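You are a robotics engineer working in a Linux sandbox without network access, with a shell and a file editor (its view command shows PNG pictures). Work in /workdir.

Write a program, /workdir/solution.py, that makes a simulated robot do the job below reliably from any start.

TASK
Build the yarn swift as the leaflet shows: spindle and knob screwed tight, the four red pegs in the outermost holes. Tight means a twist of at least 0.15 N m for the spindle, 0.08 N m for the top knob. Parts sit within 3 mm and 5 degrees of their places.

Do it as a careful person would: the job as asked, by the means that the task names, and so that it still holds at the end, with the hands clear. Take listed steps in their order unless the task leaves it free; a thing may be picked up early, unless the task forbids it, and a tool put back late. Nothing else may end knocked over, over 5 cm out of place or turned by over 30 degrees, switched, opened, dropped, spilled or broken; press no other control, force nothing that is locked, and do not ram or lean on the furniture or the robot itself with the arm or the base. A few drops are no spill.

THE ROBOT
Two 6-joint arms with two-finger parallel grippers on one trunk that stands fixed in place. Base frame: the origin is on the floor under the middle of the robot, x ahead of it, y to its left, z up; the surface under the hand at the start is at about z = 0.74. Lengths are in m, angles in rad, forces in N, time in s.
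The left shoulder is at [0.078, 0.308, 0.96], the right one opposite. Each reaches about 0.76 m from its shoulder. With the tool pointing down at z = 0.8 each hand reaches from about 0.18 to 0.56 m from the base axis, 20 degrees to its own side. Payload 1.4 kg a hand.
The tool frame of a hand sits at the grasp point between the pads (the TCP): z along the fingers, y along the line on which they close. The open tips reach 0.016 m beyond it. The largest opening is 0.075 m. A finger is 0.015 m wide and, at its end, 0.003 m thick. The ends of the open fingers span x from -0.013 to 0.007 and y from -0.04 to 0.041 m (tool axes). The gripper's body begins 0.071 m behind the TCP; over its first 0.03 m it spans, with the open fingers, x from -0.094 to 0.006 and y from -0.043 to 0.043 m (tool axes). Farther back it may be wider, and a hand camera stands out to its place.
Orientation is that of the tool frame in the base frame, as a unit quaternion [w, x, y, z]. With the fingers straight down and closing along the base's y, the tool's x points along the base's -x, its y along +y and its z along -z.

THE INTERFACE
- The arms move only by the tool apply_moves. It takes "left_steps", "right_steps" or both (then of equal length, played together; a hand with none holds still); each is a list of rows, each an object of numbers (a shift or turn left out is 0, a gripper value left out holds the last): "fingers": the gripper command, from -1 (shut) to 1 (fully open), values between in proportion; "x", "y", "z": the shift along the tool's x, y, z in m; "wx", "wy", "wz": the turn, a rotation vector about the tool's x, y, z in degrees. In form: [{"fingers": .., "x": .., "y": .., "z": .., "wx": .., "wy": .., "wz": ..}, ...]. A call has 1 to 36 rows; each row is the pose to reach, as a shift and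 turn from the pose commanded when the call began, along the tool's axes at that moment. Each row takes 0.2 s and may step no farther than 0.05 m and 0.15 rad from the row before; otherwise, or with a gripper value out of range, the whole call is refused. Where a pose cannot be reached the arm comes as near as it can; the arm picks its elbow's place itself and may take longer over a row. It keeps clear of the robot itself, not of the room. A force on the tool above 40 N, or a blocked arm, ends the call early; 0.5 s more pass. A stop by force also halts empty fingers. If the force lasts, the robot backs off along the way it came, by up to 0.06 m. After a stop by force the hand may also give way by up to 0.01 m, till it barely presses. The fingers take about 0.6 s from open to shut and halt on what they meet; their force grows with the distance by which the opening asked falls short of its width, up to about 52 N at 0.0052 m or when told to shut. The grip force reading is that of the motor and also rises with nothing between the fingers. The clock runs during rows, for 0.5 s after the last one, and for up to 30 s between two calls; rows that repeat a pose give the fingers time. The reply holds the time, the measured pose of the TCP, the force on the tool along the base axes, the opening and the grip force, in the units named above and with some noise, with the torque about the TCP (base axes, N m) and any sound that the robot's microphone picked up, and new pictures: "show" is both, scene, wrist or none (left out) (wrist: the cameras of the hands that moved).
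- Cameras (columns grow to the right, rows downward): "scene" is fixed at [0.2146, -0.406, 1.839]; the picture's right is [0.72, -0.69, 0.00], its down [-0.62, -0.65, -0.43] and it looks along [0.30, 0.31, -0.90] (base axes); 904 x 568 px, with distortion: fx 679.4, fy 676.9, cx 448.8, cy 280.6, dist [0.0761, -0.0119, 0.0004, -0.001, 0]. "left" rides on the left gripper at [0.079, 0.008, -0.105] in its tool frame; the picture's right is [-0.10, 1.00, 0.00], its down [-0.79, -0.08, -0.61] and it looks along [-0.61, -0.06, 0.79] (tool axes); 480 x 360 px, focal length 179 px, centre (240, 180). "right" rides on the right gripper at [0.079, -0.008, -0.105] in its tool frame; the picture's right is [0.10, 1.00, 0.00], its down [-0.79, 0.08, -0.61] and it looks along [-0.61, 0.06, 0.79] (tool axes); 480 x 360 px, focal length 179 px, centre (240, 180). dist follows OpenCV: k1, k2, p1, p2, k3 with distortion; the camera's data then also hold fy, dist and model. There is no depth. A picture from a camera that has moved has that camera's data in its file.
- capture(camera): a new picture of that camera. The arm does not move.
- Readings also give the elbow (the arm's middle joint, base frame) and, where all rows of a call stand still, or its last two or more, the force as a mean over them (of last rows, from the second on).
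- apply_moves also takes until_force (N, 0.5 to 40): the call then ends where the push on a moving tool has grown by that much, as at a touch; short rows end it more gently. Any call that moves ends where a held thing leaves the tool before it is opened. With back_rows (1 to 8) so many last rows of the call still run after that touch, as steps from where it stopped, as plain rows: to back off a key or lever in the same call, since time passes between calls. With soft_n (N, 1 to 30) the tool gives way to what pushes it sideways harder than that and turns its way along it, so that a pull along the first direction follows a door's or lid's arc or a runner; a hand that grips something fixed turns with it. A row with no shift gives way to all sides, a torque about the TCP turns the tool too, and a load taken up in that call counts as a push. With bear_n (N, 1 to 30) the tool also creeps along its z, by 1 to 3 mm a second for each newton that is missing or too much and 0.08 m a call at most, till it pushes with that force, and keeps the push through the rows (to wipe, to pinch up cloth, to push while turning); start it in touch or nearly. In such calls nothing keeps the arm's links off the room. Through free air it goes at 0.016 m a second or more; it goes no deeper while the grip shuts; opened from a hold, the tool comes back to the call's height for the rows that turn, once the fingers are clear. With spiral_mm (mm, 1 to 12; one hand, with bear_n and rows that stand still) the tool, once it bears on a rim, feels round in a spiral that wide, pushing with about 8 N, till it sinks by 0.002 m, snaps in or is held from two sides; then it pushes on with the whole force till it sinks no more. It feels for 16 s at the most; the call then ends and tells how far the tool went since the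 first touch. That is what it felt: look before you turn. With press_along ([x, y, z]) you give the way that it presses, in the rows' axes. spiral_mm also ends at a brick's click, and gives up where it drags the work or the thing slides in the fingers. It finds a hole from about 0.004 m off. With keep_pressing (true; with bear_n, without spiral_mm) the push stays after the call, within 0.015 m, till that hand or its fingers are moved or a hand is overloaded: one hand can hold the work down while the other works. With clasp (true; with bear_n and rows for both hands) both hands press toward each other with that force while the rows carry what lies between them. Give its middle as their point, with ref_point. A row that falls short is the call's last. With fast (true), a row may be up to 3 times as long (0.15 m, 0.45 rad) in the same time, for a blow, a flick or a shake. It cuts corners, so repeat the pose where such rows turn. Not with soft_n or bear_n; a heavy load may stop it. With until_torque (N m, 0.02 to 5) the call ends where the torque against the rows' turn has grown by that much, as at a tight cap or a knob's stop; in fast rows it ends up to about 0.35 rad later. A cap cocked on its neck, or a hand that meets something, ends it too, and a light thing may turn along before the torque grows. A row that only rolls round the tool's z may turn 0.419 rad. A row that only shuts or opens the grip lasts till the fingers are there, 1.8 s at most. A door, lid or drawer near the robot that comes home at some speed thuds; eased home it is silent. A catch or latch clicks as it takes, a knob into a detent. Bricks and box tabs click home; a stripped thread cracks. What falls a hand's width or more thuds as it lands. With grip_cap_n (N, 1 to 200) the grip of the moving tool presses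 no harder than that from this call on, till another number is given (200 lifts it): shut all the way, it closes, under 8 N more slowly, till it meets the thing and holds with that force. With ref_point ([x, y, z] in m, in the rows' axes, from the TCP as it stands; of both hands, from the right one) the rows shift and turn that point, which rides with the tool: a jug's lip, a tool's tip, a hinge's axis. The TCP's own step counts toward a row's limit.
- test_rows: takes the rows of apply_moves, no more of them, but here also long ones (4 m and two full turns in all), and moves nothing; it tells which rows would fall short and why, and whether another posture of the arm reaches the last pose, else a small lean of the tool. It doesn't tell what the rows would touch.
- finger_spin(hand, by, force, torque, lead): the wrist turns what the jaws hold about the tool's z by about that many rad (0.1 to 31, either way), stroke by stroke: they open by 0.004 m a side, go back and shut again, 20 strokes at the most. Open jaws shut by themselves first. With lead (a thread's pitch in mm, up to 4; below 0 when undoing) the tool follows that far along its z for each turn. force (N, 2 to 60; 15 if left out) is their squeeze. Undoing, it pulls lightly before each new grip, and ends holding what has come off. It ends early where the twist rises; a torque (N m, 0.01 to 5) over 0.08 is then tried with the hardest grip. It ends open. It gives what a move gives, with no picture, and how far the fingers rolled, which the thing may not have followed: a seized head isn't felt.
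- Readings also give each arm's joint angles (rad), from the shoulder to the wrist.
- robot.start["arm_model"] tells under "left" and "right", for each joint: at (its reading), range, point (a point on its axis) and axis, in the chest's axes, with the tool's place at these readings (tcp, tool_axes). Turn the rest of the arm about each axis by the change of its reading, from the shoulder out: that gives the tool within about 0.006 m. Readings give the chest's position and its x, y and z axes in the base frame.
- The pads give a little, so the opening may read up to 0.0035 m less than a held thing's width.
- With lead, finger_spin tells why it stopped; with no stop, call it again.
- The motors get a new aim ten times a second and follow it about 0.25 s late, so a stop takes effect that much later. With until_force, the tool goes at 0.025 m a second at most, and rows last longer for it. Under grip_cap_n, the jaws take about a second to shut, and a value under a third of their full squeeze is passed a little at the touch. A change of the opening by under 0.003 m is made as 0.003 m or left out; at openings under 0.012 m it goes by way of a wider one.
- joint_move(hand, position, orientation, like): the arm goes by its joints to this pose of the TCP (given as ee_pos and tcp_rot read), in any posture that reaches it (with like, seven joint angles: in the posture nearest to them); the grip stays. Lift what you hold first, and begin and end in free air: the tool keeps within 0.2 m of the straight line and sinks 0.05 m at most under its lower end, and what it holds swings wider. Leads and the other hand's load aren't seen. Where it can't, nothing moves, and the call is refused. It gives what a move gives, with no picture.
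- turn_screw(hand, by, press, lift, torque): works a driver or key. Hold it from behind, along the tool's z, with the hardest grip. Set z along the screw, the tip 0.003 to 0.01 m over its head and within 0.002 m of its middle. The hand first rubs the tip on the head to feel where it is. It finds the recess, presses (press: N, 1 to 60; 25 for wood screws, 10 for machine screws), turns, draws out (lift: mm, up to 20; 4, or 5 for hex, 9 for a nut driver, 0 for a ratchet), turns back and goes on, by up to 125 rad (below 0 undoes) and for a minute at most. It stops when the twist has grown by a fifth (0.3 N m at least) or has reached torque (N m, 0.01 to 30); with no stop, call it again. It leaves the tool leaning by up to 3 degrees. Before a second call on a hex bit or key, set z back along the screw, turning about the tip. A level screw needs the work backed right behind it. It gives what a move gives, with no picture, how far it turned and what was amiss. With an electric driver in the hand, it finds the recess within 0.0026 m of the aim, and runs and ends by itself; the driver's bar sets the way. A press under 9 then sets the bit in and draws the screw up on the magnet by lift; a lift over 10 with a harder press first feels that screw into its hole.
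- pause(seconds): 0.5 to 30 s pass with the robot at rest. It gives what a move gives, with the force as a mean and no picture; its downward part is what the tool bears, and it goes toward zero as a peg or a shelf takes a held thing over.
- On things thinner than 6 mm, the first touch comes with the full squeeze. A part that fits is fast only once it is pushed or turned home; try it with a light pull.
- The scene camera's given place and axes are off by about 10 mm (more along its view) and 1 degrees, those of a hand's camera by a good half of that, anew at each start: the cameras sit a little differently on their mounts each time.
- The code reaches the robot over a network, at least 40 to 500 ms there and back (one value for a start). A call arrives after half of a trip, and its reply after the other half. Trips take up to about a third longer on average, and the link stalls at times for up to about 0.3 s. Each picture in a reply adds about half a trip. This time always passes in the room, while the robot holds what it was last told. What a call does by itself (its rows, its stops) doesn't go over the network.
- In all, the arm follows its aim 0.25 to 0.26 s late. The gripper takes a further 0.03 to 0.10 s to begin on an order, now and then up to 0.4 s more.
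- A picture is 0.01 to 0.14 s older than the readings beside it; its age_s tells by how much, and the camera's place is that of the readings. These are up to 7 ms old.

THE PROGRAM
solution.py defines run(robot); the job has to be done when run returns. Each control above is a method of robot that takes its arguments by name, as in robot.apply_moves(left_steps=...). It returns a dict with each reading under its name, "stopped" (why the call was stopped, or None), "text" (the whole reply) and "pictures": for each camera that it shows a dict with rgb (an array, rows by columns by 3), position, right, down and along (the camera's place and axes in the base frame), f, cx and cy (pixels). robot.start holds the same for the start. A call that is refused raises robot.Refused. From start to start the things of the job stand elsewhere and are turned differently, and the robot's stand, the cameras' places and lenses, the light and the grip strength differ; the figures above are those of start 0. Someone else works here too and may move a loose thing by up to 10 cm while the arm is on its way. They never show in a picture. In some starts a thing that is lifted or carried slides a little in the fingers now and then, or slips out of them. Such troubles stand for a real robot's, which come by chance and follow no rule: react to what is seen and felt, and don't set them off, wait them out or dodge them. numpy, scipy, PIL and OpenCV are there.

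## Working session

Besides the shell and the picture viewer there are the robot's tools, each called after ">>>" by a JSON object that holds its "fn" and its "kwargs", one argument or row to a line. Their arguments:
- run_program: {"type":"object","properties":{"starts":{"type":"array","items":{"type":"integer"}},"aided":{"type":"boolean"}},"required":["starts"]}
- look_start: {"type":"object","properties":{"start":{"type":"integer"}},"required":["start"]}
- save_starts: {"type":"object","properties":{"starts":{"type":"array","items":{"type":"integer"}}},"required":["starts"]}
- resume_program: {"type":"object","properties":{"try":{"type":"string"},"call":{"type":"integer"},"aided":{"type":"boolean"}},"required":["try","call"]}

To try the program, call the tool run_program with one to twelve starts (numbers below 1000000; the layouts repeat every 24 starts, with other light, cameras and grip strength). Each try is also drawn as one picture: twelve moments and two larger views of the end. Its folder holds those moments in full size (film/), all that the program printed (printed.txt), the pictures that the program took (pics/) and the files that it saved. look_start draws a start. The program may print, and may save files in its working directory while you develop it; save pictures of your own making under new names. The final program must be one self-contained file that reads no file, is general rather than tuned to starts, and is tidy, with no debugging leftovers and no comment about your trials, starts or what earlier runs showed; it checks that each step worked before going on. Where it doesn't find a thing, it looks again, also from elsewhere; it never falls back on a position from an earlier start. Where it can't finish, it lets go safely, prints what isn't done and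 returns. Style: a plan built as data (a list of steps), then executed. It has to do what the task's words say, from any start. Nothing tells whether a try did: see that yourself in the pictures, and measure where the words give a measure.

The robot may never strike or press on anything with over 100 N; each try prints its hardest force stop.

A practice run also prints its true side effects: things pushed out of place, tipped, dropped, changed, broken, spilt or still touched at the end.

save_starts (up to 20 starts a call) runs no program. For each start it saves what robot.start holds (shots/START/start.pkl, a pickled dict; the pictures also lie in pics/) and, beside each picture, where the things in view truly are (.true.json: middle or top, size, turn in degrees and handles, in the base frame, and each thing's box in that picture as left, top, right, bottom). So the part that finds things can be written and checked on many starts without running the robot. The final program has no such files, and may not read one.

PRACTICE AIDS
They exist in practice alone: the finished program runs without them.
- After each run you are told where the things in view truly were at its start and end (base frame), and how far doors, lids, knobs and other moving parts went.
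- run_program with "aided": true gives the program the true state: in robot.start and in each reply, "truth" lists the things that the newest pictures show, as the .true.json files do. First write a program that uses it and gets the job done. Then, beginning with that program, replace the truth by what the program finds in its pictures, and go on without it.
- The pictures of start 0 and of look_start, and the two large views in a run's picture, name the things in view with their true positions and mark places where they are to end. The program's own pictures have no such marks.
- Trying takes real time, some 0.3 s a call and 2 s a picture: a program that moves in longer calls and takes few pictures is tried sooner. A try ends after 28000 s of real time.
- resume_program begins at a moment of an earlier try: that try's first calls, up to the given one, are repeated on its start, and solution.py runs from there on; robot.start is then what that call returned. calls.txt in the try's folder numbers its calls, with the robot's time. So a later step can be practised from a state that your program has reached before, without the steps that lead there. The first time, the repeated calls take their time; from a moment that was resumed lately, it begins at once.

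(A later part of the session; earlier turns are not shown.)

```bash
cd /workdir; cat src/g_skills.py
```

```text
# ---------------------------------------------------------------------------------------------
# Handling
# ---------------------------------------------------------------------------------------------

# Ways for a part on its way down, from the height that it has got to.
DESCENT = np.outer([-2, -5, -8, -10], UP) * MM
PECK = np.outer([2, 3.5, 3.5, 2, 0, -2, -4, -6], UP) * MM
RUB = np.array([rz(share * 4 * np.pi) @ (4 * np.sin(share * np.pi), 0, -3) for share in np.linspace(0, 1, 21)]) * MM
EMPTY = 4 * MM      # fingers that shut farther than this hold nothing


def pinch(part):
    """The middle of the grip on a held part, in the part's frame, with its y along the fingers' closing line."""
    across = part.pose[1, :3]
    heading = np.arctan2(-across[0], across[1])
    if part.kind.round:
        return flat(z=part.kind.grip.waist * MM, yaw=heading)
    return flat(inv(part.pose)[0, 3], 0, part.kind.grip.waist * MM, heading - wrap(heading, np.pi))


def squared(part):
    """The pose in the tool that a part takes when the fingers close on it."""
    middle = part.pose @ pinch(part)
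    turn = cv2.Rodrigues(np.cross(middle[:3, 1], (0, 1, 0)))[0]
    return frame(middle[:3, 3] * [1, 0, 1], turn @ middle[:3, :3]) @ inv(pinch(part))


def slides(part):
    """The poses in the tool that a held part may come to by sliding down and swinging between the fingers."""
    down, grip = -part.parent.world()[2, :3] * [1, 0, 1], pinch(part)
    return [frame(down * way * MM) @ part.pose @ grip @ frame(rotation=ry(swing * DEG)) @ inv(grip)
            for way, swing in product((0, 8, 16, 24), (0, -12, 12))]


class Handling(Bench):
    """Takes parts, carries them and sets them down."""

    def sight(self, hand, part, *others):
        """Looks at a part and at what it goes with, which have to be about where they are expected."""
        self.look(hand, *others, part)
        if part is hand.held and min(self.seen(part).share, self.seen(part).marks.share) < 0.6:
            self.reconsider(hand, part, slides(part), part.stray)
        for node in (part, *others):
            if node.kind and self.seen(node).missing(node.kind):
                raise Lost(node)

    def reconsider(self, hand, part, poses, cov):
        """Moves the estimate of a part to one of some other poses, if that suits the last picture much better."""
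        world, picture = self.world, self.picture
        _, now = world.try_at(picture, hand.camera, part, part.parent, part.pose, cov / 100)
        pose, best = world.best_of(picture, hand.camera, part, part.parent, poses, cov)
        if best.convincing(part.kind) and best.merit > now.merit + 20 + 0.7 * now.marks.count:
            TRACE("RECONSIDERED", part.name, twist(inv(part.pose) @ pose), now.merit, best.merit)
            steady, part.steady, part.pose = part.steady, False, pose
            world.cov = world.widened(world.cov, part, cov / 4)
            self.sighting = world.observe(picture, hand.camera, [part])
            part.steady = steady

    def reach(self, hand, part, hold, grip):
        """Brings the open fingers round a part from above, to the pose hold in its frame."""
        top = part.shape.cloud[:, 2].max() - grip.tips * MM
        self.travel(hand, raised(part.world() @ hold, top + 0.05), grip.opening)
        self.sight(hand, part)
        if part.name in ARMS and part.parent is self.world.board:
            self.reconsider(hand, part, look_alikes(part.pose), doubt(5, 2, 0.5, 0.2, 0.2, 1))
        hand.glide(within_reach(hand, raised(part.world() @ hold, top + 0.008)), 0.06, show="wrist")
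        self.sight(hand, part)
        hand.glide(part.world() @ hold, 0.06, show="wrist")
        self.sight(hand, part)

    def shut(self, hand, part, hold, grip):
        """Corrects the pose of the fingers round a part and closes them on it."""
        for _ in range(3):
            miss = (hand.pose - part.world() @ hold)[:3, 3]
            if np.hypot(*miss[:2]) < 2 * MM and abs(miss[2]) < np.clip(grip.tips, 1.2, 2.2) * MM:
                break
            hand.land(part.world() @ hold)
        hand.grip(0)
        if not grip.fits(hand.opening):
            raise Trouble(f"the fingers did not close on the {part.name}")

    def take(self, hand, part, pose):
        """Grips a part, which centres it between the fingers, and lifts it a little."""
        world, hold = self.world, inv(part.world()) @ pose
        self.reach(hand, part, hold, part.kind.grip)
        self.shut(hand, part, hold, part.kind.grip)
        if part.parent is world.board:
            self.homes[part], hand.source = part.pose, hand.pose
        world.reparent(part, hand.tool)
        part.pose = squared(part)
        axes = adjoint(pinch(part))
        hand.held, part.stray = part, axes @ doubt(1.2, 0, 5, 0, 8, 0) @ axes.T
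        world.cov = world.widened(world.cov, part, axes @ doubt(0.4, 0.7, 0.7, 1, 1, 1) @ axes.T)
        hand.glide(raised(hand.pose, 0.025), 0.06, show="wrist")
        self.sight(hand, part)
        part.steady = part.kind.round

    def witness(self, hand, joint):
        """Measures the held part anew with both cameras, as one alone hardly tells how far away it is."""
        part, other = joint.part, self.other(hand)
        pose = side_vantage(other, hand, part.world()[:3, 3])
        if pose is None:
            return
        if np.linalg.norm((pose - other.pose)[:3, 3]) > 0.05:
            with suppress(Trouble):
                other.follow(way_to(other, pose), opening=WIDEST, show="wrist")
        self.world.cov, part.steady = self.world.widened(self.world.cov, part, part.stray / 4), False
        self.look(other, joint.base, part)
        self.sight(hand, part, joint.base)
        part.steady = part.kind.round
        TRACE("witness", joint.misfit())

    def poise(self, hand, joint, height):
        """Brings the held part to rest at some height over its seat."""
        for _ in range(4):
            hand.glide(joint.over(height), 0.06, show="wrist")
            self.sight(hand, joint.part, joint.base)
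            if np.linalg.norm(joint.aside()) < 2 * MM and np.linalg.norm(joint.misfit()[3:]) < DEG:
                break

    def sink(self, hand, joint):
        """Lowers the held part onto its seat. Wherever it catches, it is set down anew and rubbed about."""
        drift, stalls = np.zeros(3), 0

        def gap():
            """How far the part, or else the fingertips, can still go down."""
            tips = apply(inv(joint.goal()) @ hand.pose, hand.cloud(hand.opening))[:, 2].min()
            return min(joint.misfit()[2], tips - MM)

        self.poise(hand, joint, joint.hover)
        for _ in range(100):
            if gap() < joint.near:
                return
            if stalls > 30:
                break
            height = joint.misfit()[2]
            probe = rz(2.4 * stalls)[0] * 0.4 * MM * np.sqrt(np.clip(stalls - 2, 0, 14))
            way = DESCENT if not stalls else RUB if stalls % 3 == 0 else PECK
            poses = [joint.over(max(height + z, -6 * MM), (x, y, 0) + probe - drift) for x, y, z in way]
            hand.follow(hand.angles(np.array(poses)), 0)
            TRACE("D" if way is DESCENT else "R" if way is RUB else "P")
            stalls = 0 if abs(joint.misfit()[2] - height) > 2.5 * MM else stalls + 1
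            if stalls % 12 == 7:
                self.witness(hand, joint)
            elif stalls % 3 == 1 or gap() < joint.near:
                self.sight(hand, joint.part, joint.base)
            if stalls:
                drift = np.clip(drift + max(1 / (stalls + 1), 0.2) * (joint.aside() - probe), -3 * MM, 3 * MM)
            TRACE("%.1f(%.1f,%.1f)" % (gap() * 1e3, *joint.aside()[:2] * 1e3))
        raise Trouble(f"the {joint.part.name} does not go home")

    def plunge(self, hand, joint):
        """Lines the held peg up with its hole and pushes it in.

        The arm dips under the peg either way, but the peg gets deep under its seat only if it is in the hole.
        """
        for attempt in range(18):
            if attempt % 3 == 0:
                self.witness(hand, joint)
                self.poise(hand, joint, joint.hover + 3 * MM)
            for _ in range(6):
                hand.land(joint.over(joint.hover))
                TRACE("(%.1f,%.1f,%.1f)" % tuple(joint.misfit()[:3] * 1e3))
                if np.linalg.norm(joint.aside()) < 0.6 * MM:
                    break
            height, depth = joint.misfit()[2], -4 * MM
            for _ in range(4):
                hand.follow(hand.angles(np.array([joint.over(z) for z in np.arange(depth, height, 2.5 * MM)[::-1]])), 0)
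                height, before = joint.misfit()[2], height
                TRACE("plunge %.1f %.1fN" % (height * 1e3, hand.wrench[2]))
                if height < -6.5 * MM:
                    hand.glide(joint.over(0), 0.03)
                    return
                if before - height < 2 * MM:
                    break
                depth = height - 8 * MM
            hand.glide(joint.over(joint.hover + 5 * MM), 0.06, show="wrist")
            self.world.loosen(self.parts["lower arm"], spread(0.3, 0.3, 0, 0.1, 0.1, 1))
            self.sight(hand, joint.part, joint.base)
        raise Trouble(f"the {joint.part.name} does not go home")

    def release(self, hand, base):
        """Takes the strain off the held part, leaves it on base and backs off to where the fingers are over it."""
        part = hand.held
        hand.relax()
        self.world.reparent(part, base)
        hand.held = None
        self.withdraw(hand, part, part.kind.grip)

    def withdraw(self, hand, part, grip):
        hand.grip(grip.opening)
        top = part.shape.cloud[:, 2].max() - grip.tips * MM
        hand.glide(within_reach(hand, raised(hand.pose, top + 0.015)), 0.06, show="wrist")

    def seated(self, hand, joint):
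        """Checks that a part is on its seat; if so, it is taken to be there from now on."""
        part, base, world = joint.part, joint.base, self.world
        goal, tilt = inv(base.world()) @ joint.goal(), 4 if part.kind.material == BRASS else 1
        world.reset(part, base, raised(goal, joint.near / 2), spread(0.6, 0.6, 2.5, tilt, tilt, 2))
        part.stray = doubt(2, 2, 4, 1, 1, 3)
        self.sight(hand, part, base)
        miss = joint.misfit()
        TRACE("left", miss, self.seen(part).count, round(self.seen(part).share, 2))
        if np.hypot(*miss[:2]) > 2.5 * MM or miss[2] > joint.near + 0.7 * MM:
            return False
        height = miss[2] if joint.near > 3 * MM else 0
        sigmas = spread(0.3, 0.3, 0.1 + 0.1 * abs(height) / MM, 0.1, 0.1, 1)
        world.reset(part, base, goal @ flat(z=height, yaw=miss[5]), sigmas)
        part.stray = doubt(0, 0, 0, 0, 0, 8) if part.name == "lower arm" else None
        part.play = None if part.kind.round else spread(0.05, 0.05, 0, 0.02, 0.02, 0.4)
        return True

    def place(self, hand, put, joint):
        """Carries the held part to its seat, where the tool has the pose put, and leaves it there."""
        part, base = joint.part, joint.base
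        self.travel(hand, within_reach(hand, raised(put, joint.hover + 0.012 + SAG)))
        self.sight(hand, part, base)
        (self.plunge if part.name in PEGS and base.kind else self.sink)(hand, joint)
        self.release(hand, base)
        if not self.seated(hand, joint):
            raise Trouble(f"the {part.name} does not sit right")

    def bring(self, joint):
        """Takes a part to its seat, by way of a free place on the board if it needs another grip."""
        part = joint.part
        brought = part.parent is joint.base and joint.misfit()[2] < joint.near + 3 * MM
        if brought and self.seated(self.regard(part), joint):
            return
        for _ in range(4):
            carry, stop = route(self.hands, part, joint.base.world() @ joint.seat, joint.hover)
            TRACE("carry", carry.hand.side, round(carry.strain, 2), stop is not None and stop[:2, 3] * 1e3)
            if carry.hand.held is not part:
                self.take(carry.hand, part, carry.take)
            if stop is None:
                self.place(carry.hand, carry.put, joint)
                return
            self.place(carry.hand, carry.put, Joint(part, self.world.board, stop, 0.008))
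            self.rest(part, part.world(), 1, 1)
        raise Trouble(f"no hand can bring the {part.name} to its place")

    def set_down(self, hand):
        """Puts the held part back where it was taken, by feel if it cannot be done by sight."""
        part, board = hand.held, self.world.board
        try:
            self.place(hand, hand.source, Joint(part, board, self.homes[part], 0.02))
        except Trouble:
            if hand.held:
                self.travel(hand, within_reach(hand, raised(hand.source, 0.04)))
                hand.glide(hand.source, 0.03, bias=0)
                self.release(hand, board)
        self.lose(part)

    def clear(self, hand):
        """Lifts a hand off the work, with what it still holds."""
        if hand.held and hand.opening < EMPTY:
            self.lose(hand.held)
            hand.held = None
        if not hand.held:
            hand.grip(min(hand.opening + PLAY, WIDEST))
        if hand.pose[2, 3] < 0.17:
            hand.glide(within_reach(hand, raised(hand.pose, 0.06)), 0.06)

    def recover(self, trouble, afresh):
        """Gets the hands clear after some trouble, and finds again what has been lost.

        A held part is kept, unless it is to be taken afresh, is not seen or is in the way of a search.
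        """
        lost = trouble.part if isinstance(trouble, Lost) else None
        if lost and lost not in [hand.held for hand in self.hands]:
            self.lose(lost)
        for hand in self.hands:
            self.clear(hand)
        for hand in self.hands:
            if hand.held and self.missing():
                self.search(hand)
            if hand.held and (afresh or hand.held is lost or self.missing()):
                self.set_down(hand)
        if self.missing():
            self.find(self.missing()[0].world()[:2, 3])
```

```bash
cd /workdir; cat src/h_steps.py
```

```text
# ---------------------------------------------------------------------------------------------
# The steps
# ---------------------------------------------------------------------------------------------

PITCH, THREAD = 1 * MM, 6 * MM


class Workshop(Handling):
    """The kinds of step that the plan is made of. Each may be begun again after some trouble."""

    def __init__(self, robot):
        super().__init__(robot)
        self.mishaps = Trouble, robot.Refused, np.linalg.LinAlgError
        self.turned = dict.fromkeys(self.parts, 0.0)

    def fit(self, part, base, seat, hover, near=1.5 * MM):
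        """Puts a part on its seat."""
        self.joints[part] = Joint(self.parts[part], self.parts[base], seat, hover, near)
        self.bring(self.joints[part])

    def mount(self, part, base, height, hover):
        """Puts an arm on the spindle, lengthwise on the board, where it has most room."""
        node = self.parts[part]
        heading = yaw_of(node.world()) if node.parent is self.parts[base] else np.pi / 2
        self.fit(part, base, flat(z=height, yaw=heading - yaw_of(self.parts[base].world())), hover)

    def peg(self, part):
        """Puts a peg into the free outermost hole that is farthest from the peg block."""
        if part in self.joints:
            self.bring(self.joints[part])
            return
        taken = [(joint.base.name, joint.seat[0, 3]) for joint in self.joints.values()]
        ways = {(arm, x): np.linalg.norm(apply(self.parts[arm].world(), (x, 0, 0)) - PEG_SEATS[0][:3, 3])
                for arm, x in product(ARMS, (OUTER_HOLE, -OUTER_HOLE)) if (arm, x) not in taken}
        arm, x = max(ways, key=ways.get)
        self.fit(part, arm, flat(x, 0, 4 * MM), 0.0165, near=3 * MM)

    def jiggle(self, part):
        """Pushes a thin part to and fro with the open fingers till it drops off the shoulder that it hangs on."""
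        joint = replace(self.joints[part], near=1.2 * MM)
        grip = joint.part.kind.grip
        hand, holds = longest_stroke(self.hands, grip, joint.goal(), Terrain(self.world, 0.003, [joint.base]))
        for share in (0.5, 0.15, 0.85) * 3:
            hold = joint.goal() @ holds[int(share * len(holds))]
            self.travel(hand, within_reach(hand, raised(hold, 0.025)), grip.opening)
            if self.seated(hand, joint):
                return
            hand.land(hold)
            sweep = (PLAY / 2 + 4 * MM) * np.sin(np.linspace(0, 4 * np.pi, 33)[1:])
            hand.follow(hand.angles(np.array([hold @ flat(y=y) for y in sweep])), 0)
        raise Trouble(f"the {part} does not drop home")

    def screw(self, part, grip, torque, press):
        """Turns a part clockwise, stroke by stroke, till its resistance has grown by torque.

        Near the end of the thread it goes in small steps and presses down, so that the feet do not turn along.
        """
        joint, world = replace(self.joints[part], near=2.5 * MM), self.world
        node, base = joint.part, joint.base
        hand, holds = longest_stroke(self.hands, grip, node.world(), Terrain(world, 0.003, [node]))
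        at = middle = len(holds) // 2
        self.reach(hand, node, holds[middle], grip)
        readings, tight = [], False
        for stroke in range(30):
            hand.land(node.world() @ holds[0], node.world() @ holds[at:0:-2], fast=True)
            self.shut(hand, node, holds[0], grip)
            axis, at = node.world(), 0
            while at < len(holds) - 1 and not tight:
                free = int((THREAD / PITCH * 2 * np.pi - 60 * DEG - self.turned[part]) / STROKE_STEP)
                steps = holds[at + 1:at + 1 + max(free, 1)]
                at += len(steps)
                self.turned[part] += len(steps) * STROKE_STEP
                hand.follow(hand.angles(axis @ steps), hand.bias(axis[:3, 3], -(4 if free > 0 else press) * UP))
                readings.append(hand.wrench[5])
                rises = np.array(readings[-3:]) - min(np.median(readings), 0.1)
                tight = rises[-1] > torque or rises.min() > 0.8 * torque
                TRACE("%.0f:%.2f" % (self.turned[part] / DEG, hand.wrench[5]))
            node.pose = node.pose @ flat(z=max(THREAD - PITCH * self.turned[part] / (2 * np.pi), 0) - joint.misfit()[2])
            hand.relax()
            hand.grip(grip.opening)
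            if tight or stroke % 4 == 3:
                world.loosen(base, spread(1, 1, 0, 0, 0, 6))
                world.loosen(node, spread(0, 0, 1, 0, 0, 0))
                self.sight(hand, node, base)
            if tight:
                back = holds[np.linspace(at, middle, 1 + abs(at - middle)).astype(int)]
                hand.follow(hand.angles(raised(axis @ back, 5 * MM)))
                self.withdraw(hand, node, grip)
                if self.seated(hand, joint):
                    return
                break
        raise Trouble(f"the {part} does not get tight")

    def slide(self, leftmost):
        """Slides the swift toward where the left hand reaches all its holes, with the arms square to the board."""
        x, y, _ = apply(self.world.trunk.world(), (0.41, 0.12, 0))
        self.steer(lambda: flat(np.clip(x, -0.05, 0.015), np.clip(y, -0.05, leftmost), 0, np.pi / 2))

    def align(self):
        """Turns the arms in line with the feet."""
        self.steer(self.parts["studded foot"].world)

    def steer(self, site):
        """Moves the swift by one of its arms till the lower arm lies over the pose that site gives."""
        world, base, arms = self.world, self.parts["studded foot"], [self.parts[name] for name in ARMS]
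        for _ in range(5):
            goal = turned_like(raised(site(), arms[0].pose[2, 3]), arms[0])
            miss = twist(inv(goal) @ arms[0].world())
            TRACE("steer", miss)
            if np.hypot(*miss[:2]) < 0.018 and abs(miss[5]) < 2 * DEG:
                return
            here, there, shift = Room(world), Room(world, [base]), goal @ inv(arms[0].world())
            carries = {arm: Carry(Holds(self.hands, arm.kind, arm.world(), here, 0.03),
                                  Holds(self.hands, arm.kind, shift @ arm.world(), there, 0.03)) for arm in arms}
            arm, carry = min(carries.items(), key=lambda entry: entry[1].strain)
            if np.isinf(carry.strain):
                break
            hand, hold, grip = carry.hand, inv(arm.world()) @ carry.take, arm.kind.grip
            self.reach(hand, arm, hold, grip)
            self.shut(hand, arm, hold, grip)
            grasp = inv(arms[0].world()) @ arm.world() @ hold
            for _ in range(3):
                moved = hand.pose @ inv(grasp)
                way, turn = (goal - moved)[:3, 3] * [1, 1, 0], yaw_of(inv(moved) @ goal)
                TRACE("drag", way * 1e3, round(turn / DEG, 1))
                if np.linalg.norm(way) > 0.012:
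                    pull = hand.bias(hand.pose[:3, 3], 3 * unit(way))
                elif abs(turn) > 0.7 * DEG:
                    pull, goal = 0, frame(-way) @ goal
                else:
                    break
                count = 4 + int(max(np.linalg.norm(way) / 0.008, abs(turn) / 0.04))
                hand.follow(hand.angles(line(moved, goal, eased(count)) @ grasp), pull)
            hand.relax()
            moved = hand.pose @ inv(grasp)
            base.pose = flat(*moved[:2, 3], yaw=yaw_of(base.pose))
            arms[0].pose = arms[0].pose @ flat(yaw=yaw_of(inv(arms[0].world()) @ moved))
            world.loosen(base, spread(3, 3, 0, 0, 0, 5))
            world.loosen(arms[0], spread(0, 0, 0, 0, 0, 5))
            self.withdraw(hand, arm, grip)
            self.sight(hand, arm, base)
        raise Trouble("the arms cannot be brought in line")

    def inspect(self):
        """Looks the finished swift over from both sides."""
        for hand in self.hands:
            if self.view(hand, self.parts["knob"].world()[:3, 3], 0.33):
                for name in PEGS:
                    self.sight(hand, self.parts[name])

    def leave(self):
        """Sets down what a hand still holds, and takes both hands clear."""
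        for hand in self.hands:
            with suppress(*self.mishaps):
                self.clear(hand)
                if hand.held:
                    self.set_down(hand)
        for hand in self.hands:
            with suppress(*self.mishaps):
                self.park(hand)


def step(text, action, **arguments):
    return text, action, arguments


PLAN = [
    step("find the parts", Workshop.survey),
    step("lay the cross foot into the studded foot", Workshop.fit,
         part="cross foot", base="studded foot", seat=flat(yaw=np.pi / 2), hover=0.025),
    step("set the spindle on the stud", Workshop.fit,
         part="spindle", base="studded foot", seat=flat(z=0.02), hover=0.015, near=7.5 * MM),
    step("screw the spindle tight", Workshop.screw, part="spindle", grip=Grip(20, 4, 11), torque=0.23, press=14),
    step("put the collar on", Workshop.fit, part="collar", base="studded foot", seat=flat(z=0.02), hover=0.084),
    step("put the bearing ring on", Workshop.fit, part="ring", base="studded foot", seat=flat(z=0.06), hover=0.044),
    step("put the lower arm on", Workshop.mount, part="lower arm", base="studded foot", height=0.068, hover=0.036),
    step("lay the upper arm into the lower one", Workshop.fit,
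         part="upper arm", base="lower arm", seat=flat(yaw=np.pi / 2), hover=0.036),
    step("slide the swift to where its arms can swing", Workshop.slide, leftmost=0.035),
    step("put the washer on", Workshop.fit,
         part="washer", base="studded foot", seat=flat(z=0.086), hover=0.018, near=6 * MM),
    step("see that the washer lies flat", Workshop.jiggle, part="washer"),
    step("set the knob on the spindle", Workshop.fit,
         part="knob", base="studded foot", seat=flat(z=0.09), hover=0.014, near=7.5 * MM),
    step("screw the knob tight", Workshop.screw, part="knob", grip=Grip(30, 2.5, 8), torque=0.14, press=10),
    step("slide the swift to where all its holes are in reach", Workshop.slide, leftmost=0.12),
    *[step(f"put {name} into an outermost hole", Workshop.peg, part=name) for name in PEGS],
    step("turn the arms in line with the feet", Workshop.align),
    step("look the swift over", Workshop.inspect),
]
ATTEMPTS = 6


def carry_out(shop, text, action, arguments):
    """Does one step, again and again if need be; tells whether it is done."""
    trouble = None
    for attempt in range(ATTEMPTS):
        try:
            if trouble:
                shop.recover(trouble, afresh=attempt % 2 == 0)
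            action(shop, **arguments)
            return True
        except shop.mishaps as error:
            trouble = error
            print(f"{text}: {trouble}")
    return False


def run(robot):
    shop = Workshop(robot)
    remaining = list(PLAN)
    while remaining and carry_out(shop, *remaining[0]):
        remaining.pop(0)
    shop.leave()
    print("Not done: " + "; ".join(text for text, _, _ in remaining) if remaining else "The yarn swift is built.")
```

```bash
cd /workdir; cat src/c_vision.py
```

```text
# ---------------------------------------------------------------------------------------------
# Pictures
# ---------------------------------------------------------------------------------------------

RANDOM = np.random.default_rng(0)


def colour(rgb):
    """Brightness, warmth and greenness, on the scale of COLOURS."""
    red, green, blue = np.moveaxis(np.log(np.maximum(rgb, 0) + 8), -1, 0)
    return np.stack([(red + green + blue) / 3, red - blue, 1.2 * (2 * green - red - blue)], -1)


def ramp(values, low, high):
    return np.clip((values - low) / (high - low), 0, 1)


def lookup(image, pixels, method=cv2.INTER_LINEAR):
    pixels = pixels.astype(np.float32)
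    return cv2.remap(image, pixels[..., 0], pixels[..., 1], method, borderMode=cv2.BORDER_REPLICATE)


class Picture:
    def __init__(self, data):
        self.rgb = data["rgb"].astype(np.float32)
        self.light = self.rgb ** 2 / 255
        self.focal = data["f"]
        self.centre = np.array([data["cx"], data["cy"]]) - 0.5
        self.size = np.array(self.rgb.shape[1::-1])

    def project(self, points):
        return points[..., :2] / np.maximum(points[..., 2:], 1e-6) * self.focal + self.centre

    def rays(self, pixels):
        return np.c_[(pixels - self.centre) / self.focal, np.ones(len(pixels))]

    def holds(self, pixels, border=5):
        return ((pixels > border) & (pixels < self.size - 1 - border)).all(-1)

    @cached_property
    def colours(self):
        """The colour of each pixel, with the tint of the grey things taken out."""
        colours = colour(cv2.GaussianBlur(self.rgb, (0, 0), 1.0))
        tint = np.array([-0.07, 0.02])
        for _ in range(3):
            tint = np.median(colours[(abs(colours[..., 1:] - tint) < [0.3, 0.2]).all(-1)][:, 1:], 0)
        return (colours - np.r_[0, tint]).astype(np.float32)

    def likeness(self, material):
        """How much each pixel looks like the material, and whether it tells at all."""
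        bright, warm, green = np.moveaxis(self.colours, -1, 0)
        wood, tells = ramp(warm, 0.25, 0.45), np.ones_like(warm)
        if material == TABLE:
            return ramp(green, 0.12, 0.3) * (1 - wood), 1 - wood
        if material == BRASS:
            return ramp(warm, 0.4, 0.7) * ramp(green, 0.25, 0.45), tells
        if material == WHITE:
            return bright / 0.8, 1 - wood
        if material == BLACK:
            return np.minimum(warm, 0.1) * 2 - bright / 0.8, 1 - wood
        return wood * ramp(green, 0.6, 0.4), tells


@dataclass
class Edges:
    """Points on the predicted edges in a picture, and the real edges found across each."""
    owner: np.ndarray
    along: np.ndarray       # the point's x in the frame of its owner
    mark: np.ndarray        # whether its edge runs across that x, so that it fixes a bar lengthwise
    crease: np.ndarray      # whether it lies between two faces of its owner
    pixels: np.ndarray
    normals: np.ndarray
    slopes: np.ndarray      # how far each state of the filter shifts the point, in pixels
    noise: np.ndarray
    weight: np.ndarray
    places: np.ndarray      # half-pixel steps across the edge, refined at the real edges
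    strength: np.ndarray

    @classmethod
    def none(cls, states):
        return cls(np.zeros(0, int), np.zeros(0), *np.zeros((2, 0), bool), *np.zeros((2, 0, 2)),
                   np.zeros((0, states)), *np.zeros((2, 0)), *np.zeros((2, 0, 1)))

    def __len__(self):
        return len(self.owner)

    def __getitem__(self, chosen):
        return Edges(*(values[chosen] for values in vars(self).values()))

    def nearest(self, shift, blur):
        """The place of the best real edge near each shifted point, and how well it fits."""
        fit = self.strength * np.exp(-0.5 * ((self.places - shift[:, None]) / blur) ** 2)
        best = np.arange(len(self)), fit.argmax(1)
        return self.places[best], fit[best]

    def confirmed(self, step):
        return self.nearest(self.slopes @ step, 0.4 + self.noise[:, None])[1] > 0.35

    def search(self, cov, start):
        """The likely change of the state that lays most points on real edges, and their number."""
        root = np.linalg.cholesky(cov + 1e-14 * np.eye(len(cov)))
        effect = self.slopes @ root
        basis = root @ np.linalg.eigh(effect.T @ effect)[1][:, -7:]
        effect, shift = self.slopes @ basis, self.slopes @ start
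        span = self.places.shape[1]
        steps = (np.arange(span) - span // 2) / 2
        rows = np.arange(len(self)) * (span + 2)
        best, mean, scatter = np.zeros(7), np.zeros(7), 1.5 * np.eye(7)
        first = np.clip(np.sqrt((effect ** 2).sum(1).mean()) / 2, 0.6, 4)
        for blur in np.geomspace(first, 0.6, int(3 + 2.5 * first)):
            kernel = np.exp(-0.5 * ((steps[:, None] - steps) / blur) ** 2)
            table = np.pad(np.minimum(self.strength @ kernel, 1), ((0, 0), (1, 1))).ravel()
            trials = np.vstack([0 * best, best, RANDOM.multivariate_normal(mean, scatter, 250)])
            columns = np.clip(2 * (shift + trials @ effect.T) + span // 2 + 1.5, 0, span + 1).astype(int)
            scores = table[rows + columns].sum(1) - 0.5 * (trials ** 2).sum(1)
            elite = trials[np.argsort(-scores)[:25]]
            scatter = 0.25 * scatter + 0.75 * (elite - mean).T @ (elite - mean) / len(elite)
            best, mean = elite[0], elite.mean(0)
        step, _ = self.solve(cov, -start, start + basis @ best)
        return step, self.nearest(self.slopes @ step, 0.25 + self.noise[:, None])[1].sum()

    def solve(self, cov, gone, step):
        """A robust Kalman update from step on, for a state that lies by gone off its prior mean."""
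        for blur in (1.0, 0.7, 0.5, 0.4):
            places, fit = self.nearest(self.slopes @ step, blur + self.noise[:, None])
            weighted = self.slopes.T * (self.weight * fit)
            after = np.linalg.solve(np.eye(len(cov)) + cov @ weighted @ self.slopes, cov)
            step = after @ (weighted @ (places + self.slopes @ gone)) - gone
        return step, (after + after.T) / 2


def scan(picture, pixels, normals, materials, sides, reach):
    """Looks across predicted edges for real ones with the right change of colour."""
    steps = np.arange(-2 * reach - 5, 2 * reach + 6) / 2
    grid = pixels[:, None] + steps[:, None] * normals[:, None]
    along = (normals[:, ::-1] * [1, -1])[:, None]
    light = sum(lookup(picture.light, grid + k * along, cv2.INTER_CUBIC) for k in (-1, 0, 1)) / 3
    pairs = (light[:, 1:] + light[:, :-1]) / 2
    rise = np.linalg.norm(pairs[:, 5:-2] - pairs[:, 2:-5], axis=2)
    before, here, after = rise[:, :-2], rise[:, 1:-1], rise[:, 2:]
    places = steps[5:-5] + np.clip((before - after) / np.minimum(before - 2 * here + after, -1e-6), -1, 1) / 4
    shades = colour(np.sqrt(255 * np.maximum(pairs, 0)))
    change = shades[:, 9:] - shades[:, :-9]
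    expected = COLOURS[materials[1]] - COLOURS[materials[0]]
    expected[:, 0] -= sides[1] * 1.0 - sides[0]
    hue = (expected[:, 1:] ** 2).sum(1, keepdims=True)
    by_hue = ramp((change[..., 1:] * expected[:, None, 1:]).sum(2) / np.maximum(hue, 1e-6), 0.15, 0.4)
    by_shade = ramp(change[..., 0] * np.sign(expected[:, :1]), 0.08, 0.3)
    by_any = ramp(np.linalg.norm(change, axis=2), 0.15, 0.5)
    gleam = (materials == SHEEN).any(0) & (materials == STEEL).any(0)
    loose = np.isin(materials, (UNKNOWN, STEEL, SHEEN, WHITE)).any(0) & ~gleam
    plain = np.isin(materials, (HOLE, GRIPPER)).any(0) | (hue[:, 0] < 0.1)
    strength = np.select([(loose | plain & (abs(expected[:, 0]) < 0.35))[:, None], plain[:, None]],
                         [by_any, by_shade], by_hue)
    strongest = cv2.dilate(here, np.ones((1, 9)))
    return places, strength * ((here >= before) & (here > after)) * ramp(here / (strongest + 1e-6), 0.4, 0.9)


# ---------------------------------------------------------------------------------------------
# The estimate of the world
# ---------------------------------------------------------------------------------------------

class Node:
    """A frame with a pose in its parent. Its error, a twist in its own axes, is part of the filter."""

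    def __init__(self, name, parent, pose, shape=None, kind=None):
        self.name, self.parent, self.pose, self.kind = name, parent, pose, kind
        self.shape = kind.shape if kind else shape
        self.states = None
        self.stray = None       # how it may get displaced unnoticed, as a covariance
        self.play = None        # how far it may wander from one picture to the next, as standard deviations
        self.steady = False     # whether pictures serve only to tell that it has not strayed
        self.known = True

    def world(self):
        return self.parent.world() @ self.pose if self.parent else self.pose

    def under(self, node):
        return self is node or self.parent is not None and self.parent.under(node)

    def found(self):
        return self.known and (self.parent is None or self.parent.found())

    def motions(self):
        return adjoint(self.world())

    def correct(self, step):
        self.pose = self.pose @ nudge(step)


class Tool(Node):
    """A tool frame at the end of joints whose readings are off by a lasting and a passing error."""
    OFFSETS = np.array([0.012, 0.01, 0.01, 0.04, 0.035, 0.035])
    WOBBLE = np.array([0.004, 0.003, 0.003, 0.005, 0.004, 0.004])

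    def __init__(self, side, parent, angles):
        super().__init__(side, parent, None, PALM)
        self.angles, self.errors = angles, np.zeros(12)
        self.errors[3] = 0.05
        self.correct(0)

    def offsets(self):
        return self.errors[:6] + self.errors[6:]

    def motions(self):
        return np.tile(adjoint(self.parent.world()) @ self.screws, 2)

    def correct(self, step):
        self.errors = self.errors + step
        self.pose, self.screws = forward(self.name, self.angles + self.offsets())


class Sighting:
    """The edge points of a thing that a picture should show, and those of them that it does."""

    def __init__(self, edges, hits):
        self.edges, self.hits, self.count = edges, hits, len(hits)
        self.share = hits.mean() if self.count else 0.0
        self.score = self.count * (2 * self.share - 1)

    def __getitem__(self, chosen):
        return Sighting(self.edges[chosen], self.hits[chosen])

    @property
    def marks(self):
        return self[self.edges.mark]

    @property
    def merit(self):
        return self.score + 2 * self.marks.score

    def missing(self, kind):
        """Whether so little of the thing shows that it cannot be there. Steel and black never show well."""
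        return self.count >= 20 and self.share < (0.25 if kind.material in (STEEL, BLACK) else 0.4)

    def convincing(self, kind):
        return self.count >= 25 and self.share > (0.4 if kind.material == STEEL else 0.65)


class World:
    """Where everything is, in the frame of the work board: the origin lies in the middle of its top."""

    def __init__(self):
        self.nodes, self.cov = [], np.zeros((0, 0))
        self.board = self.add(Node("board", None, np.eye(4), BOARD))
        self.table = self.add(Node("table", self.board, np.eye(4), TABLE_TOP))
        self.holders = [self.add(Node(name, self.board, *holder)) for name, holder in HOLDERS.items()]
        self.trunk = self.add(Node("trunk", None, flat(-0.43, -0.06, -0.748)), spread(60, 100, 3, 0.1, 0.1, 2.5))

    def add(self, node, sigmas=None):
        self.nodes.append(node)
        if sigmas is not None:
            node.states = slice(len(self.cov), len(self.cov) + len(sigmas))
            self.cov = np.pad(self.cov, (0, len(sigmas)))
            self.loosen(node, sigmas)
        return node

    def bodies(self):
        return [node for node in self.nodes if node.shape and node.found()]

    def memory(self):
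        return self.cov.copy(), [dict(vars(node)) for node in self.nodes]

    def recall(self, memory):
        self.cov = memory[0].copy()
        for node, state in zip(self.nodes, memory[1]):
            vars(node).update(state)

    def jacobian(self, node):
        """The twist of a node for each state of the filter."""
        result = np.zeros((6, len(self.cov)))
        while node:
            if node.states:
                result[:, node.states] = node.motions()
            node = node.parent
        return result

    def correct(self, step):
        for node in self.nodes:
            if node.states:
                node.correct(step[node.states])

    def widened(self, cov, node, extra):
        cov = cov.copy()
        cov[node.states, node.states] += extra
        return cov

    def loosen(self, node, sigmas):
        self.cov = self.widened(self.cov, node, np.diag(sigmas ** 2))

    def reset(self, node, parent, pose, sigmas):
        """Forgets what was known of a node and puts it somewhere anew."""
        node.parent, node.pose, node.known, node.steady, node.play = parent, pose, True, False, None
        self.cov[node.states] = self.cov[:, node.states] = 0
        self.loosen(node, sigmas)

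    def reparent(self, node, parent):
        """Lets a node move with another parent from now on."""
        change = np.eye(len(self.cov))
        change[node.states] = adjoint(inv(node.world())) @ (self.jacobian(node) - self.jacobian(parent))
        self.cov = change @ self.cov @ change.T
        node.parent, node.pose, node.steady, node.play = parent, inv(parent.world()) @ node.world(), False, None

    def relative(self, node, other, axes):
        """The twist of node against other, in the frame axes, for each state of the filter."""
        return adjoint(inv(axes)) @ (self.jacobian(node) - self.jacobian(other))

    def inform(self, slopes, misses, sigmas):
        """A Kalman update with something that is known apart from the pictures."""
        gain = np.linalg.solve(slopes @ self.cov @ slopes.T + np.diag(np.square(sigmas)), slopes @ self.cov).T
        self.correct(gain @ misses)
        self.cov = self.cov - gain @ slopes @ self.cov

    def move(self, tool, angles):
        """Takes new joint readings; the passing errors change the more, the farther the arm went."""
        passing = slice(tool.states.start + 6, tool.states.stop)
        kept = np.exp(-abs(angles - tool.angles).max() / 0.25)
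        self.cov[passing] *= kept
        self.cov[:, passing] *= kept
        self.cov[passing, passing] += np.diag(tool.WOBBLE ** 2 * (1.2 - kept ** 2))
        tool.angles = angles
        tool.correct(np.r_[np.zeros(6), (kept - 1) * tool.errors[6:]])

    def cast(self, view, rays, bodies):
        """What the rays of a camera at view meet first: depth, material, normal and the node's number."""
        depth, material = np.full(len(rays), np.inf), np.zeros(len(rays), int)
        normal, owner = np.zeros(rays.shape), np.full(len(rays), -1)
        for node in bodies:
            pose = node.world()
            seen = inv(view) @ pose
            corners = apply(seen, node.shape.corners)
            bounds = corners[:, :2] / np.maximum(corners[:, 2:], 1e-4)
            near = np.flatnonzero(((rays[:, :2] >= bounds.min(0)) & (rays[:, :2] <= bounds.max(0))).all(1))
            if len(near) and corners[:, 2].max() > 0:
                found = node.shape.cast(inv(seen)[:3, 3], rays[near] @ seen[:3, :3])
                first = found[0] < depth[near]
                hit = near[first]
                depth[hit], material[hit], owner[hit] = found[0][first], found[1][first], self.nodes.index(node)
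                normal[hit] = found[2][first] @ pose[:3, :3].T
        return depth, material, normal, owner

    def outlines(self, picture, view, nodes):
        """Evenly spaced points on the edges of the nodes that fall into the picture."""
        rows = [np.zeros((0, 9))]
        for node in nodes:
            seen = inv(view) @ node.world()
            own, steps, lines = node.shape.edges(inv(seen)[:3, 3])
            points = apply(seen, own)
            pixels = picture.project(points)
            mark = abs(unit(steps)[:, 0]) < 0.9
            steps = picture.project(points + steps @ seen[:3, :3].T) - pixels
            spacing = 6 if node is self.board else 1.5 if node.shape.corners.max() < 0.1 else 3
            passed = np.cumsum(np.minimum(np.linalg.norm(steps, axis=1) / spacing, 1)).astype(int)
            kept = (np.diff(passed, prepend=0) > 0) & picture.holds(pixels) & (points[:, 2] > 0.02)
            number = self.nodes.index(node)
            rows.append(np.c_[points, unit(steps[:, ::-1]) * [-1, 1], own[:, 0], mark, 0 * lines + number,
                              lines + 1000 * number][kept])
        rows = np.vstack(rows)
        return rows[:, :3], rows[:, 3:5], rows[:, 5], rows[:, 6] > 0, *rows[:, 7:].astype(int).T

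    def edges(self, picture, camera, nodes, reach=10):
        """The edges of the nodes that the camera should see, matched with the picture."""
        view = camera.world()
        points, normals, along, mark, owner, lines = self.outlines(picture, view, nodes)
        pixels = picture.project(points)
        rays = picture.rays(np.vstack([pixels + k * normals for k in (-2.6, -0.5, 0, 0.5, 2.6)]))
        depth, material, facing, met = (values.reshape(5, len(points), *values.shape[1:])
                                        for values in self.cast(view, rays, self.bodies()))
        own, side = met == owner, facing[..., 2] < 0.6
        alike = (material[:, None] == material) & ((facing[:, None] * facing).sum(-1) > 0.5 * np.isfinite(depth) - 0.01)
        crowded = ~(alike[0, 1] & alike[3, 4])
        border = material[1] != material[3]
        fringe = border & (own[[1, 3]] & side[[1, 3]] & own[[0, 4]] & ~side[[0, 4]]).any(0)
        grounded = border & (own[[0, 4]] & side[[0, 4]] & (depth[[4, 0]] < depth[2] + 0.008)).any(0)
        outline = (own | (depth > points[:, 2] - 0.005)).all(0) & (material[0] != material[4]) & ~fringe
        crease = own.all(0) & ~border & ~crowded & (material[0] != BRASS)
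        kept = (depth[2] > points[:, 2] - MM) & own[[1, 3]].any(0) & ~alike[1, 3] & (outline | crease)
        if not kept.any():
            return Edges.none(len(self.cov))
        noise = np.where(crowded | grounded | (material == STEEL).any(0), 0.55, 0.25)[kept]
        points, pixels, normals, along, mark, crease, owner, lines = (
            values[kept] for values in (points, pixels, normals, along, mark, crease, owner, lines))
        material, sides = material[[0, 4]][:, kept], side[[0, 4]][:, kept]
        noise[owner == self.nodes.index(self.board)] = 0.6
        _, line, counts = np.unique(lines, return_inverse=True, return_counts=True)
        pull = np.c_[normals, -(normals * points[:, :2]).sum(1) / points[:, 2]] * picture.focal / points[:, 2:]
        pull, slopes = np.c_[pull, np.cross(points, pull)], np.zeros((len(points), len(self.cov)))
        for number in np.unique(owner):
            slopes[owner == number] = pull[owner == number] @ self.relative(self.nodes[number], camera, view)
        weight = 1 / (noise ** 2 * (1 + 0.12 * counts[line]))
        return Edges(owner, along, mark, crease, pixels, normals, slopes, noise, weight,
                     *scan(picture, pixels, normals, material, sides, reach))

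    def locate(self, picture, camera, nodes):
        """Brings the camera's pose near enough to the truth that single edges can be told apart."""
        def agreement():
            edges = self.edges(picture, camera, nodes)
            return edges.confirmed(edges.search(self.cov, np.zeros(len(self.cov)))[0]).mean() if len(edges) > 60 else 1

        before, memory = agreement(), self.memory()
        for sigma in (0.004, 0.012, 0.03) if before < 0.7 else ():
            self.loosen(camera.parent, np.repeat([0, sigma], 6))
            self.adjust(picture, camera, nodes, self.cov, (30, 12))
            if agreement() > max(before + 0.15, 0.65):
                return
            self.recall(memory)

    def observe(self, picture, camera, focus=()):
        """Corrects the estimate with a picture, and tells how well each part in it was seen."""
        nodes = [self.board, *self.holders] + [node for node in self.bodies() if node.kind]
        for node in nodes:
            if node.play is not None:
                self.loosen(node, node.play)
        self.locate(picture, camera, [node for node in nodes if node.under(self.board)])
        edges = self.edges(picture, camera, nodes)
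        prior, strayed = self.cov, set()
        step = still = np.zeros(len(prior))

        def members(node, apart):
            inner = [other for other in apart if other.under(node) and other is not node]
            return np.isin(edges.owner, [number for number, other in enumerate(self.nodes)
                                         if other.under(node) and not any(map(other.under, inner))])

        used = members(self.board, focus)
        if used.any():
            step, _ = edges[used].search(prior, step)
        step, cov = edges[used].solve(prior, still, step)
        movable = [node for node in nodes if node in focus or node.stray is not None]
        for node in sorted(movable, key=lambda node: not any(map(node.under, focus))):
            chosen = members(node, movable)
            part = edges[chosen]
            if len(part) < 10 or used[chosen].all() and (len(part) < 30 or part.confirmed(step).mean() > 0.6):
                continue
            near, score = part.search(cov, step)
            if node.stray is not None:
                wider, better = part.search(self.widened(cov, node, node.stray), near)
                if better > score + 3 + 0.1 * len(part) and part.confirmed(wider).mean() > 0.5:
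                    prior, near = self.widened(prior, node, node.stray), wider
                    strayed.add(node)
            if node in strayed or not node.steady:
                used |= chosen
                step, cov = edges[used].solve(prior, still, near)
        self.correct(step)
        if len(edges) and abs(edges.slopes @ step).max() > 1:
            edges = self.edges(picture, camera, nodes, reach=3)
            idle = [number for number, node in enumerate(self.nodes) if node.steady and node not in strayed]
            step, cov = edges[~np.isin(edges.owner, idle)].solve(prior, step, still)
            self.correct(step)
        self.cov = cov
        TRACE(*["STRAYED " + node.name for node in strayed])
        return Sighting(edges, edges.confirmed(step))[~edges.crease]

    def of(self, sighting, node):
        """The share of a sighting that belongs to a node and to what sits on it."""
        numbers = [number for number, other in enumerate(self.nodes) if other.under(node)]
        return sighting[np.isin(sighting.edges.owner, numbers)]

    def adjust(self, picture, camera, nodes, cov, reaches):
        """Fits the edges of some nodes alone, from afar; returns the covariance after it."""
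        gone = step = np.zeros(len(cov))
        for reach in reaches:
            edges = self.edges(picture, camera, nodes, reach)
            if len(edges) < 10:
                return cov, Sighting(edges, np.zeros(len(edges)))
            step = edges.search(cov * (reach / reaches[0]) ** 2, 0 * step)[0] if reach > 3 else 0 * step
            step, after = edges.solve(cov, gone, step)
            self.correct(step)
            gone = gone + step
        return after, Sighting(edges, edges.confirmed(step))

    def register(self, picture, camera):
        """Finds the board in a picture, from any first guess; tells whether that has worked."""
        memory = self.memory()
        for _ in range(5):
            self.frame_board(picture, camera)
            self.cov, seen = self.adjust(picture, camera, [self.board], self.cov, (8, 3))
            TRACE("register", seen.count, round(seen.share, 2))
            if seen.count >= 25 and seen.share > 0.6:
                return True
            self.recall(memory)
        return False

    def frame_board(self, picture, camera):
        """Lays the board's outline roughly on the border between the felt and the table."""
        view = camera.world()
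        pixels = RANDOM.uniform(0, picture.size - 1, (4000, 2))
        green, tells = (lookup(image, pixels[None])[0] for image in picture.likeness(TABLE))
        rays = picture.rays(pixels)
        free = np.isinf(self.cast(view, rays, [node for node in self.bodies() if not node.under(self.board)])[0])
        kept = free & (tells > 0.9) & (rays @ view[2, :3] < -0.45)
        rays, green = rays[kept], green[kept]
        slopes = self.relative(camera, self.board, view)
        prior = slopes @ self.cov @ slopes.T
        mean, scatter = np.zeros(6), prior
        for soft in np.geomspace(0.02, 0.002, 16):
            trials = RANDOM.multivariate_normal(mean, scatter, 300)
            eyes = apply(view, trials[:, :3])[:, :, None]
            aims = view[:3, :3] @ Rotation.from_rotvec(trials[:, 3:]).as_matrix() @ rays.T
            spots = eyes - aims * eyes[:, 2:] / np.minimum(aims[:, 2:], -0.05)
            beyond = np.maximum(abs(spots[:, 0]) - BOARD_X, abs(spots[:, 1]) - BOARD_Y)
            inside = ramp(beyond, soft, -soft)
            scores = (inside * (0.5 - 2 * green) + (1 - inside) * (2 * green - 1) * ramp(beyond, 0.04, 0.025)).sum(1)
            elite = trials[np.argsort((trials @ np.linalg.inv(prior) * trials).sum(1) - scores)[:30]]
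            scatter = 0.3 * scatter + 0.7 * (elite - mean).T @ (elite - mean) / len(elite)
            mean = elite.mean(0)
        self.inform(slopes, mean, spread(5, 5, 5, 0.8, 0.8, 0.8))

    def lying(self, x, y, yaw=0.0):
        """The pose of a thing that rests at this place on the board, or on the table beside it."""
        beside = abs(x) > BOARD_X or abs(y) > BOARD_Y
        return flat(x, y, -BOARD_THICKNESS * beside, yaw)

    def candidates(self, picture, camera, node):
        """Places on the board where a patch of the node's colour and size shows, the best first."""
        kind = node.kind
        cell = max(3, kind.length / 70) * MM
        xs, ys = np.arange(-0.215, 0.28, cell), np.arange(-0.56, 0.5, cell)
        grid = np.stack(np.meshgrid(xs, ys, [kind.level * MM], indexing="ij"), -1)[:, :, 0]
        pixels = picture.project(apply(inv(camera.world()), grid))
        shown = picture.holds(pixels, 1)
        others = [other for other in self.bodies() if other not in (node, self.board, self.table)]
        shown[shown] = np.isinf(self.cast(camera.world(), picture.rays(pixels[shown]), others)[0])
        like, tells = (lookup(image, pixels) for image in picture.likeness(kind.material))
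        tells = tells * shown
        half = int((kind.length / 2 + 18) * MM / cell)
        u, v = np.mgrid[-half:half + 1, -half:half + 1] * cell / MM

        def mean(weights):
            kernel = (weights / weights.sum()).astype(np.float32)
            total, seen = (cv2.filter2D(image, -1, kernel, borderType=cv2.BORDER_CONSTANT)
                           for image in (like * tells, tells))
            return total / np.maximum(seen, 0.01), seen

        best, turn = np.zeros(shown.shape), np.zeros(shown.shape)
        for yaw in [0] if kind.round else np.arange(0, np.pi, 16 / kind.length):
            along, across = u * np.cos(yaw) + v * np.sin(yaw), v * np.cos(yaw) - u * np.sin(yaw)
            if kind.round:
                beyond, weight = np.hypot(u, v) - kind.width / 2, 1.0
                sectors = [np.cos(np.arctan2(v, u) - angle) > 0.7 for angle in np.arange(0, 360, 60) * DEG]
            else:
                beyond = np.maximum(abs(along) - kind.length / 2, abs(across) - kind.width / 2)
                weight, sectors = 1.0 + 4 * (abs(along) > kind.length / 2 - 15), [True]
            inner, seen = mean(weight * (beyond < -1))
            outer = np.sort([mean(weight * sector * (beyond > 3) * (beyond < 14))[0] for sector in sectors], 0)
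            score = (inner - outer[len(outer) // 2:].mean(0)) * ramp(seen, 0.4, 0.75)
            turn[score > best], best = yaw, np.maximum(best, score)
        peaks = np.argwhere((best > 0.15) & (best == cv2.dilate(best, np.ones((11, 11)))))
        peaks = sorted(map(tuple, peaks), key=lambda peak: -best[peak])[:6]
        return [self.lying(*grid[peak][:2], turn[peak]) for peak in peaks]

    def try_at(self, picture, camera, node, parent, pose, cov, shape=None):
        """Fits a node with what sits on it near a pose, and changes nothing; returns its pose and sighting."""
        memory = self.memory()
        node.parent, node.pose, node.known, node.shape = parent, pose, True, shape or node.shape
        nodes = [other for other in self.bodies() if other.under(node)]
        _, seen = self.adjust(picture, camera, nodes, self.widened(0 * self.cov, node, cov), (10, 5, 3))
        pose = node.pose
        self.recall(memory)
        return pose, seen

    def best_of(self, picture, camera, node, parent, poses, cov):
        """The best of the fits near several poses."""
        fits = [self.try_at(picture, camera, node, parent, pose, cov) for pose in poses]
        return max(fits, key=lambda fit: fit[1].merit)
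```

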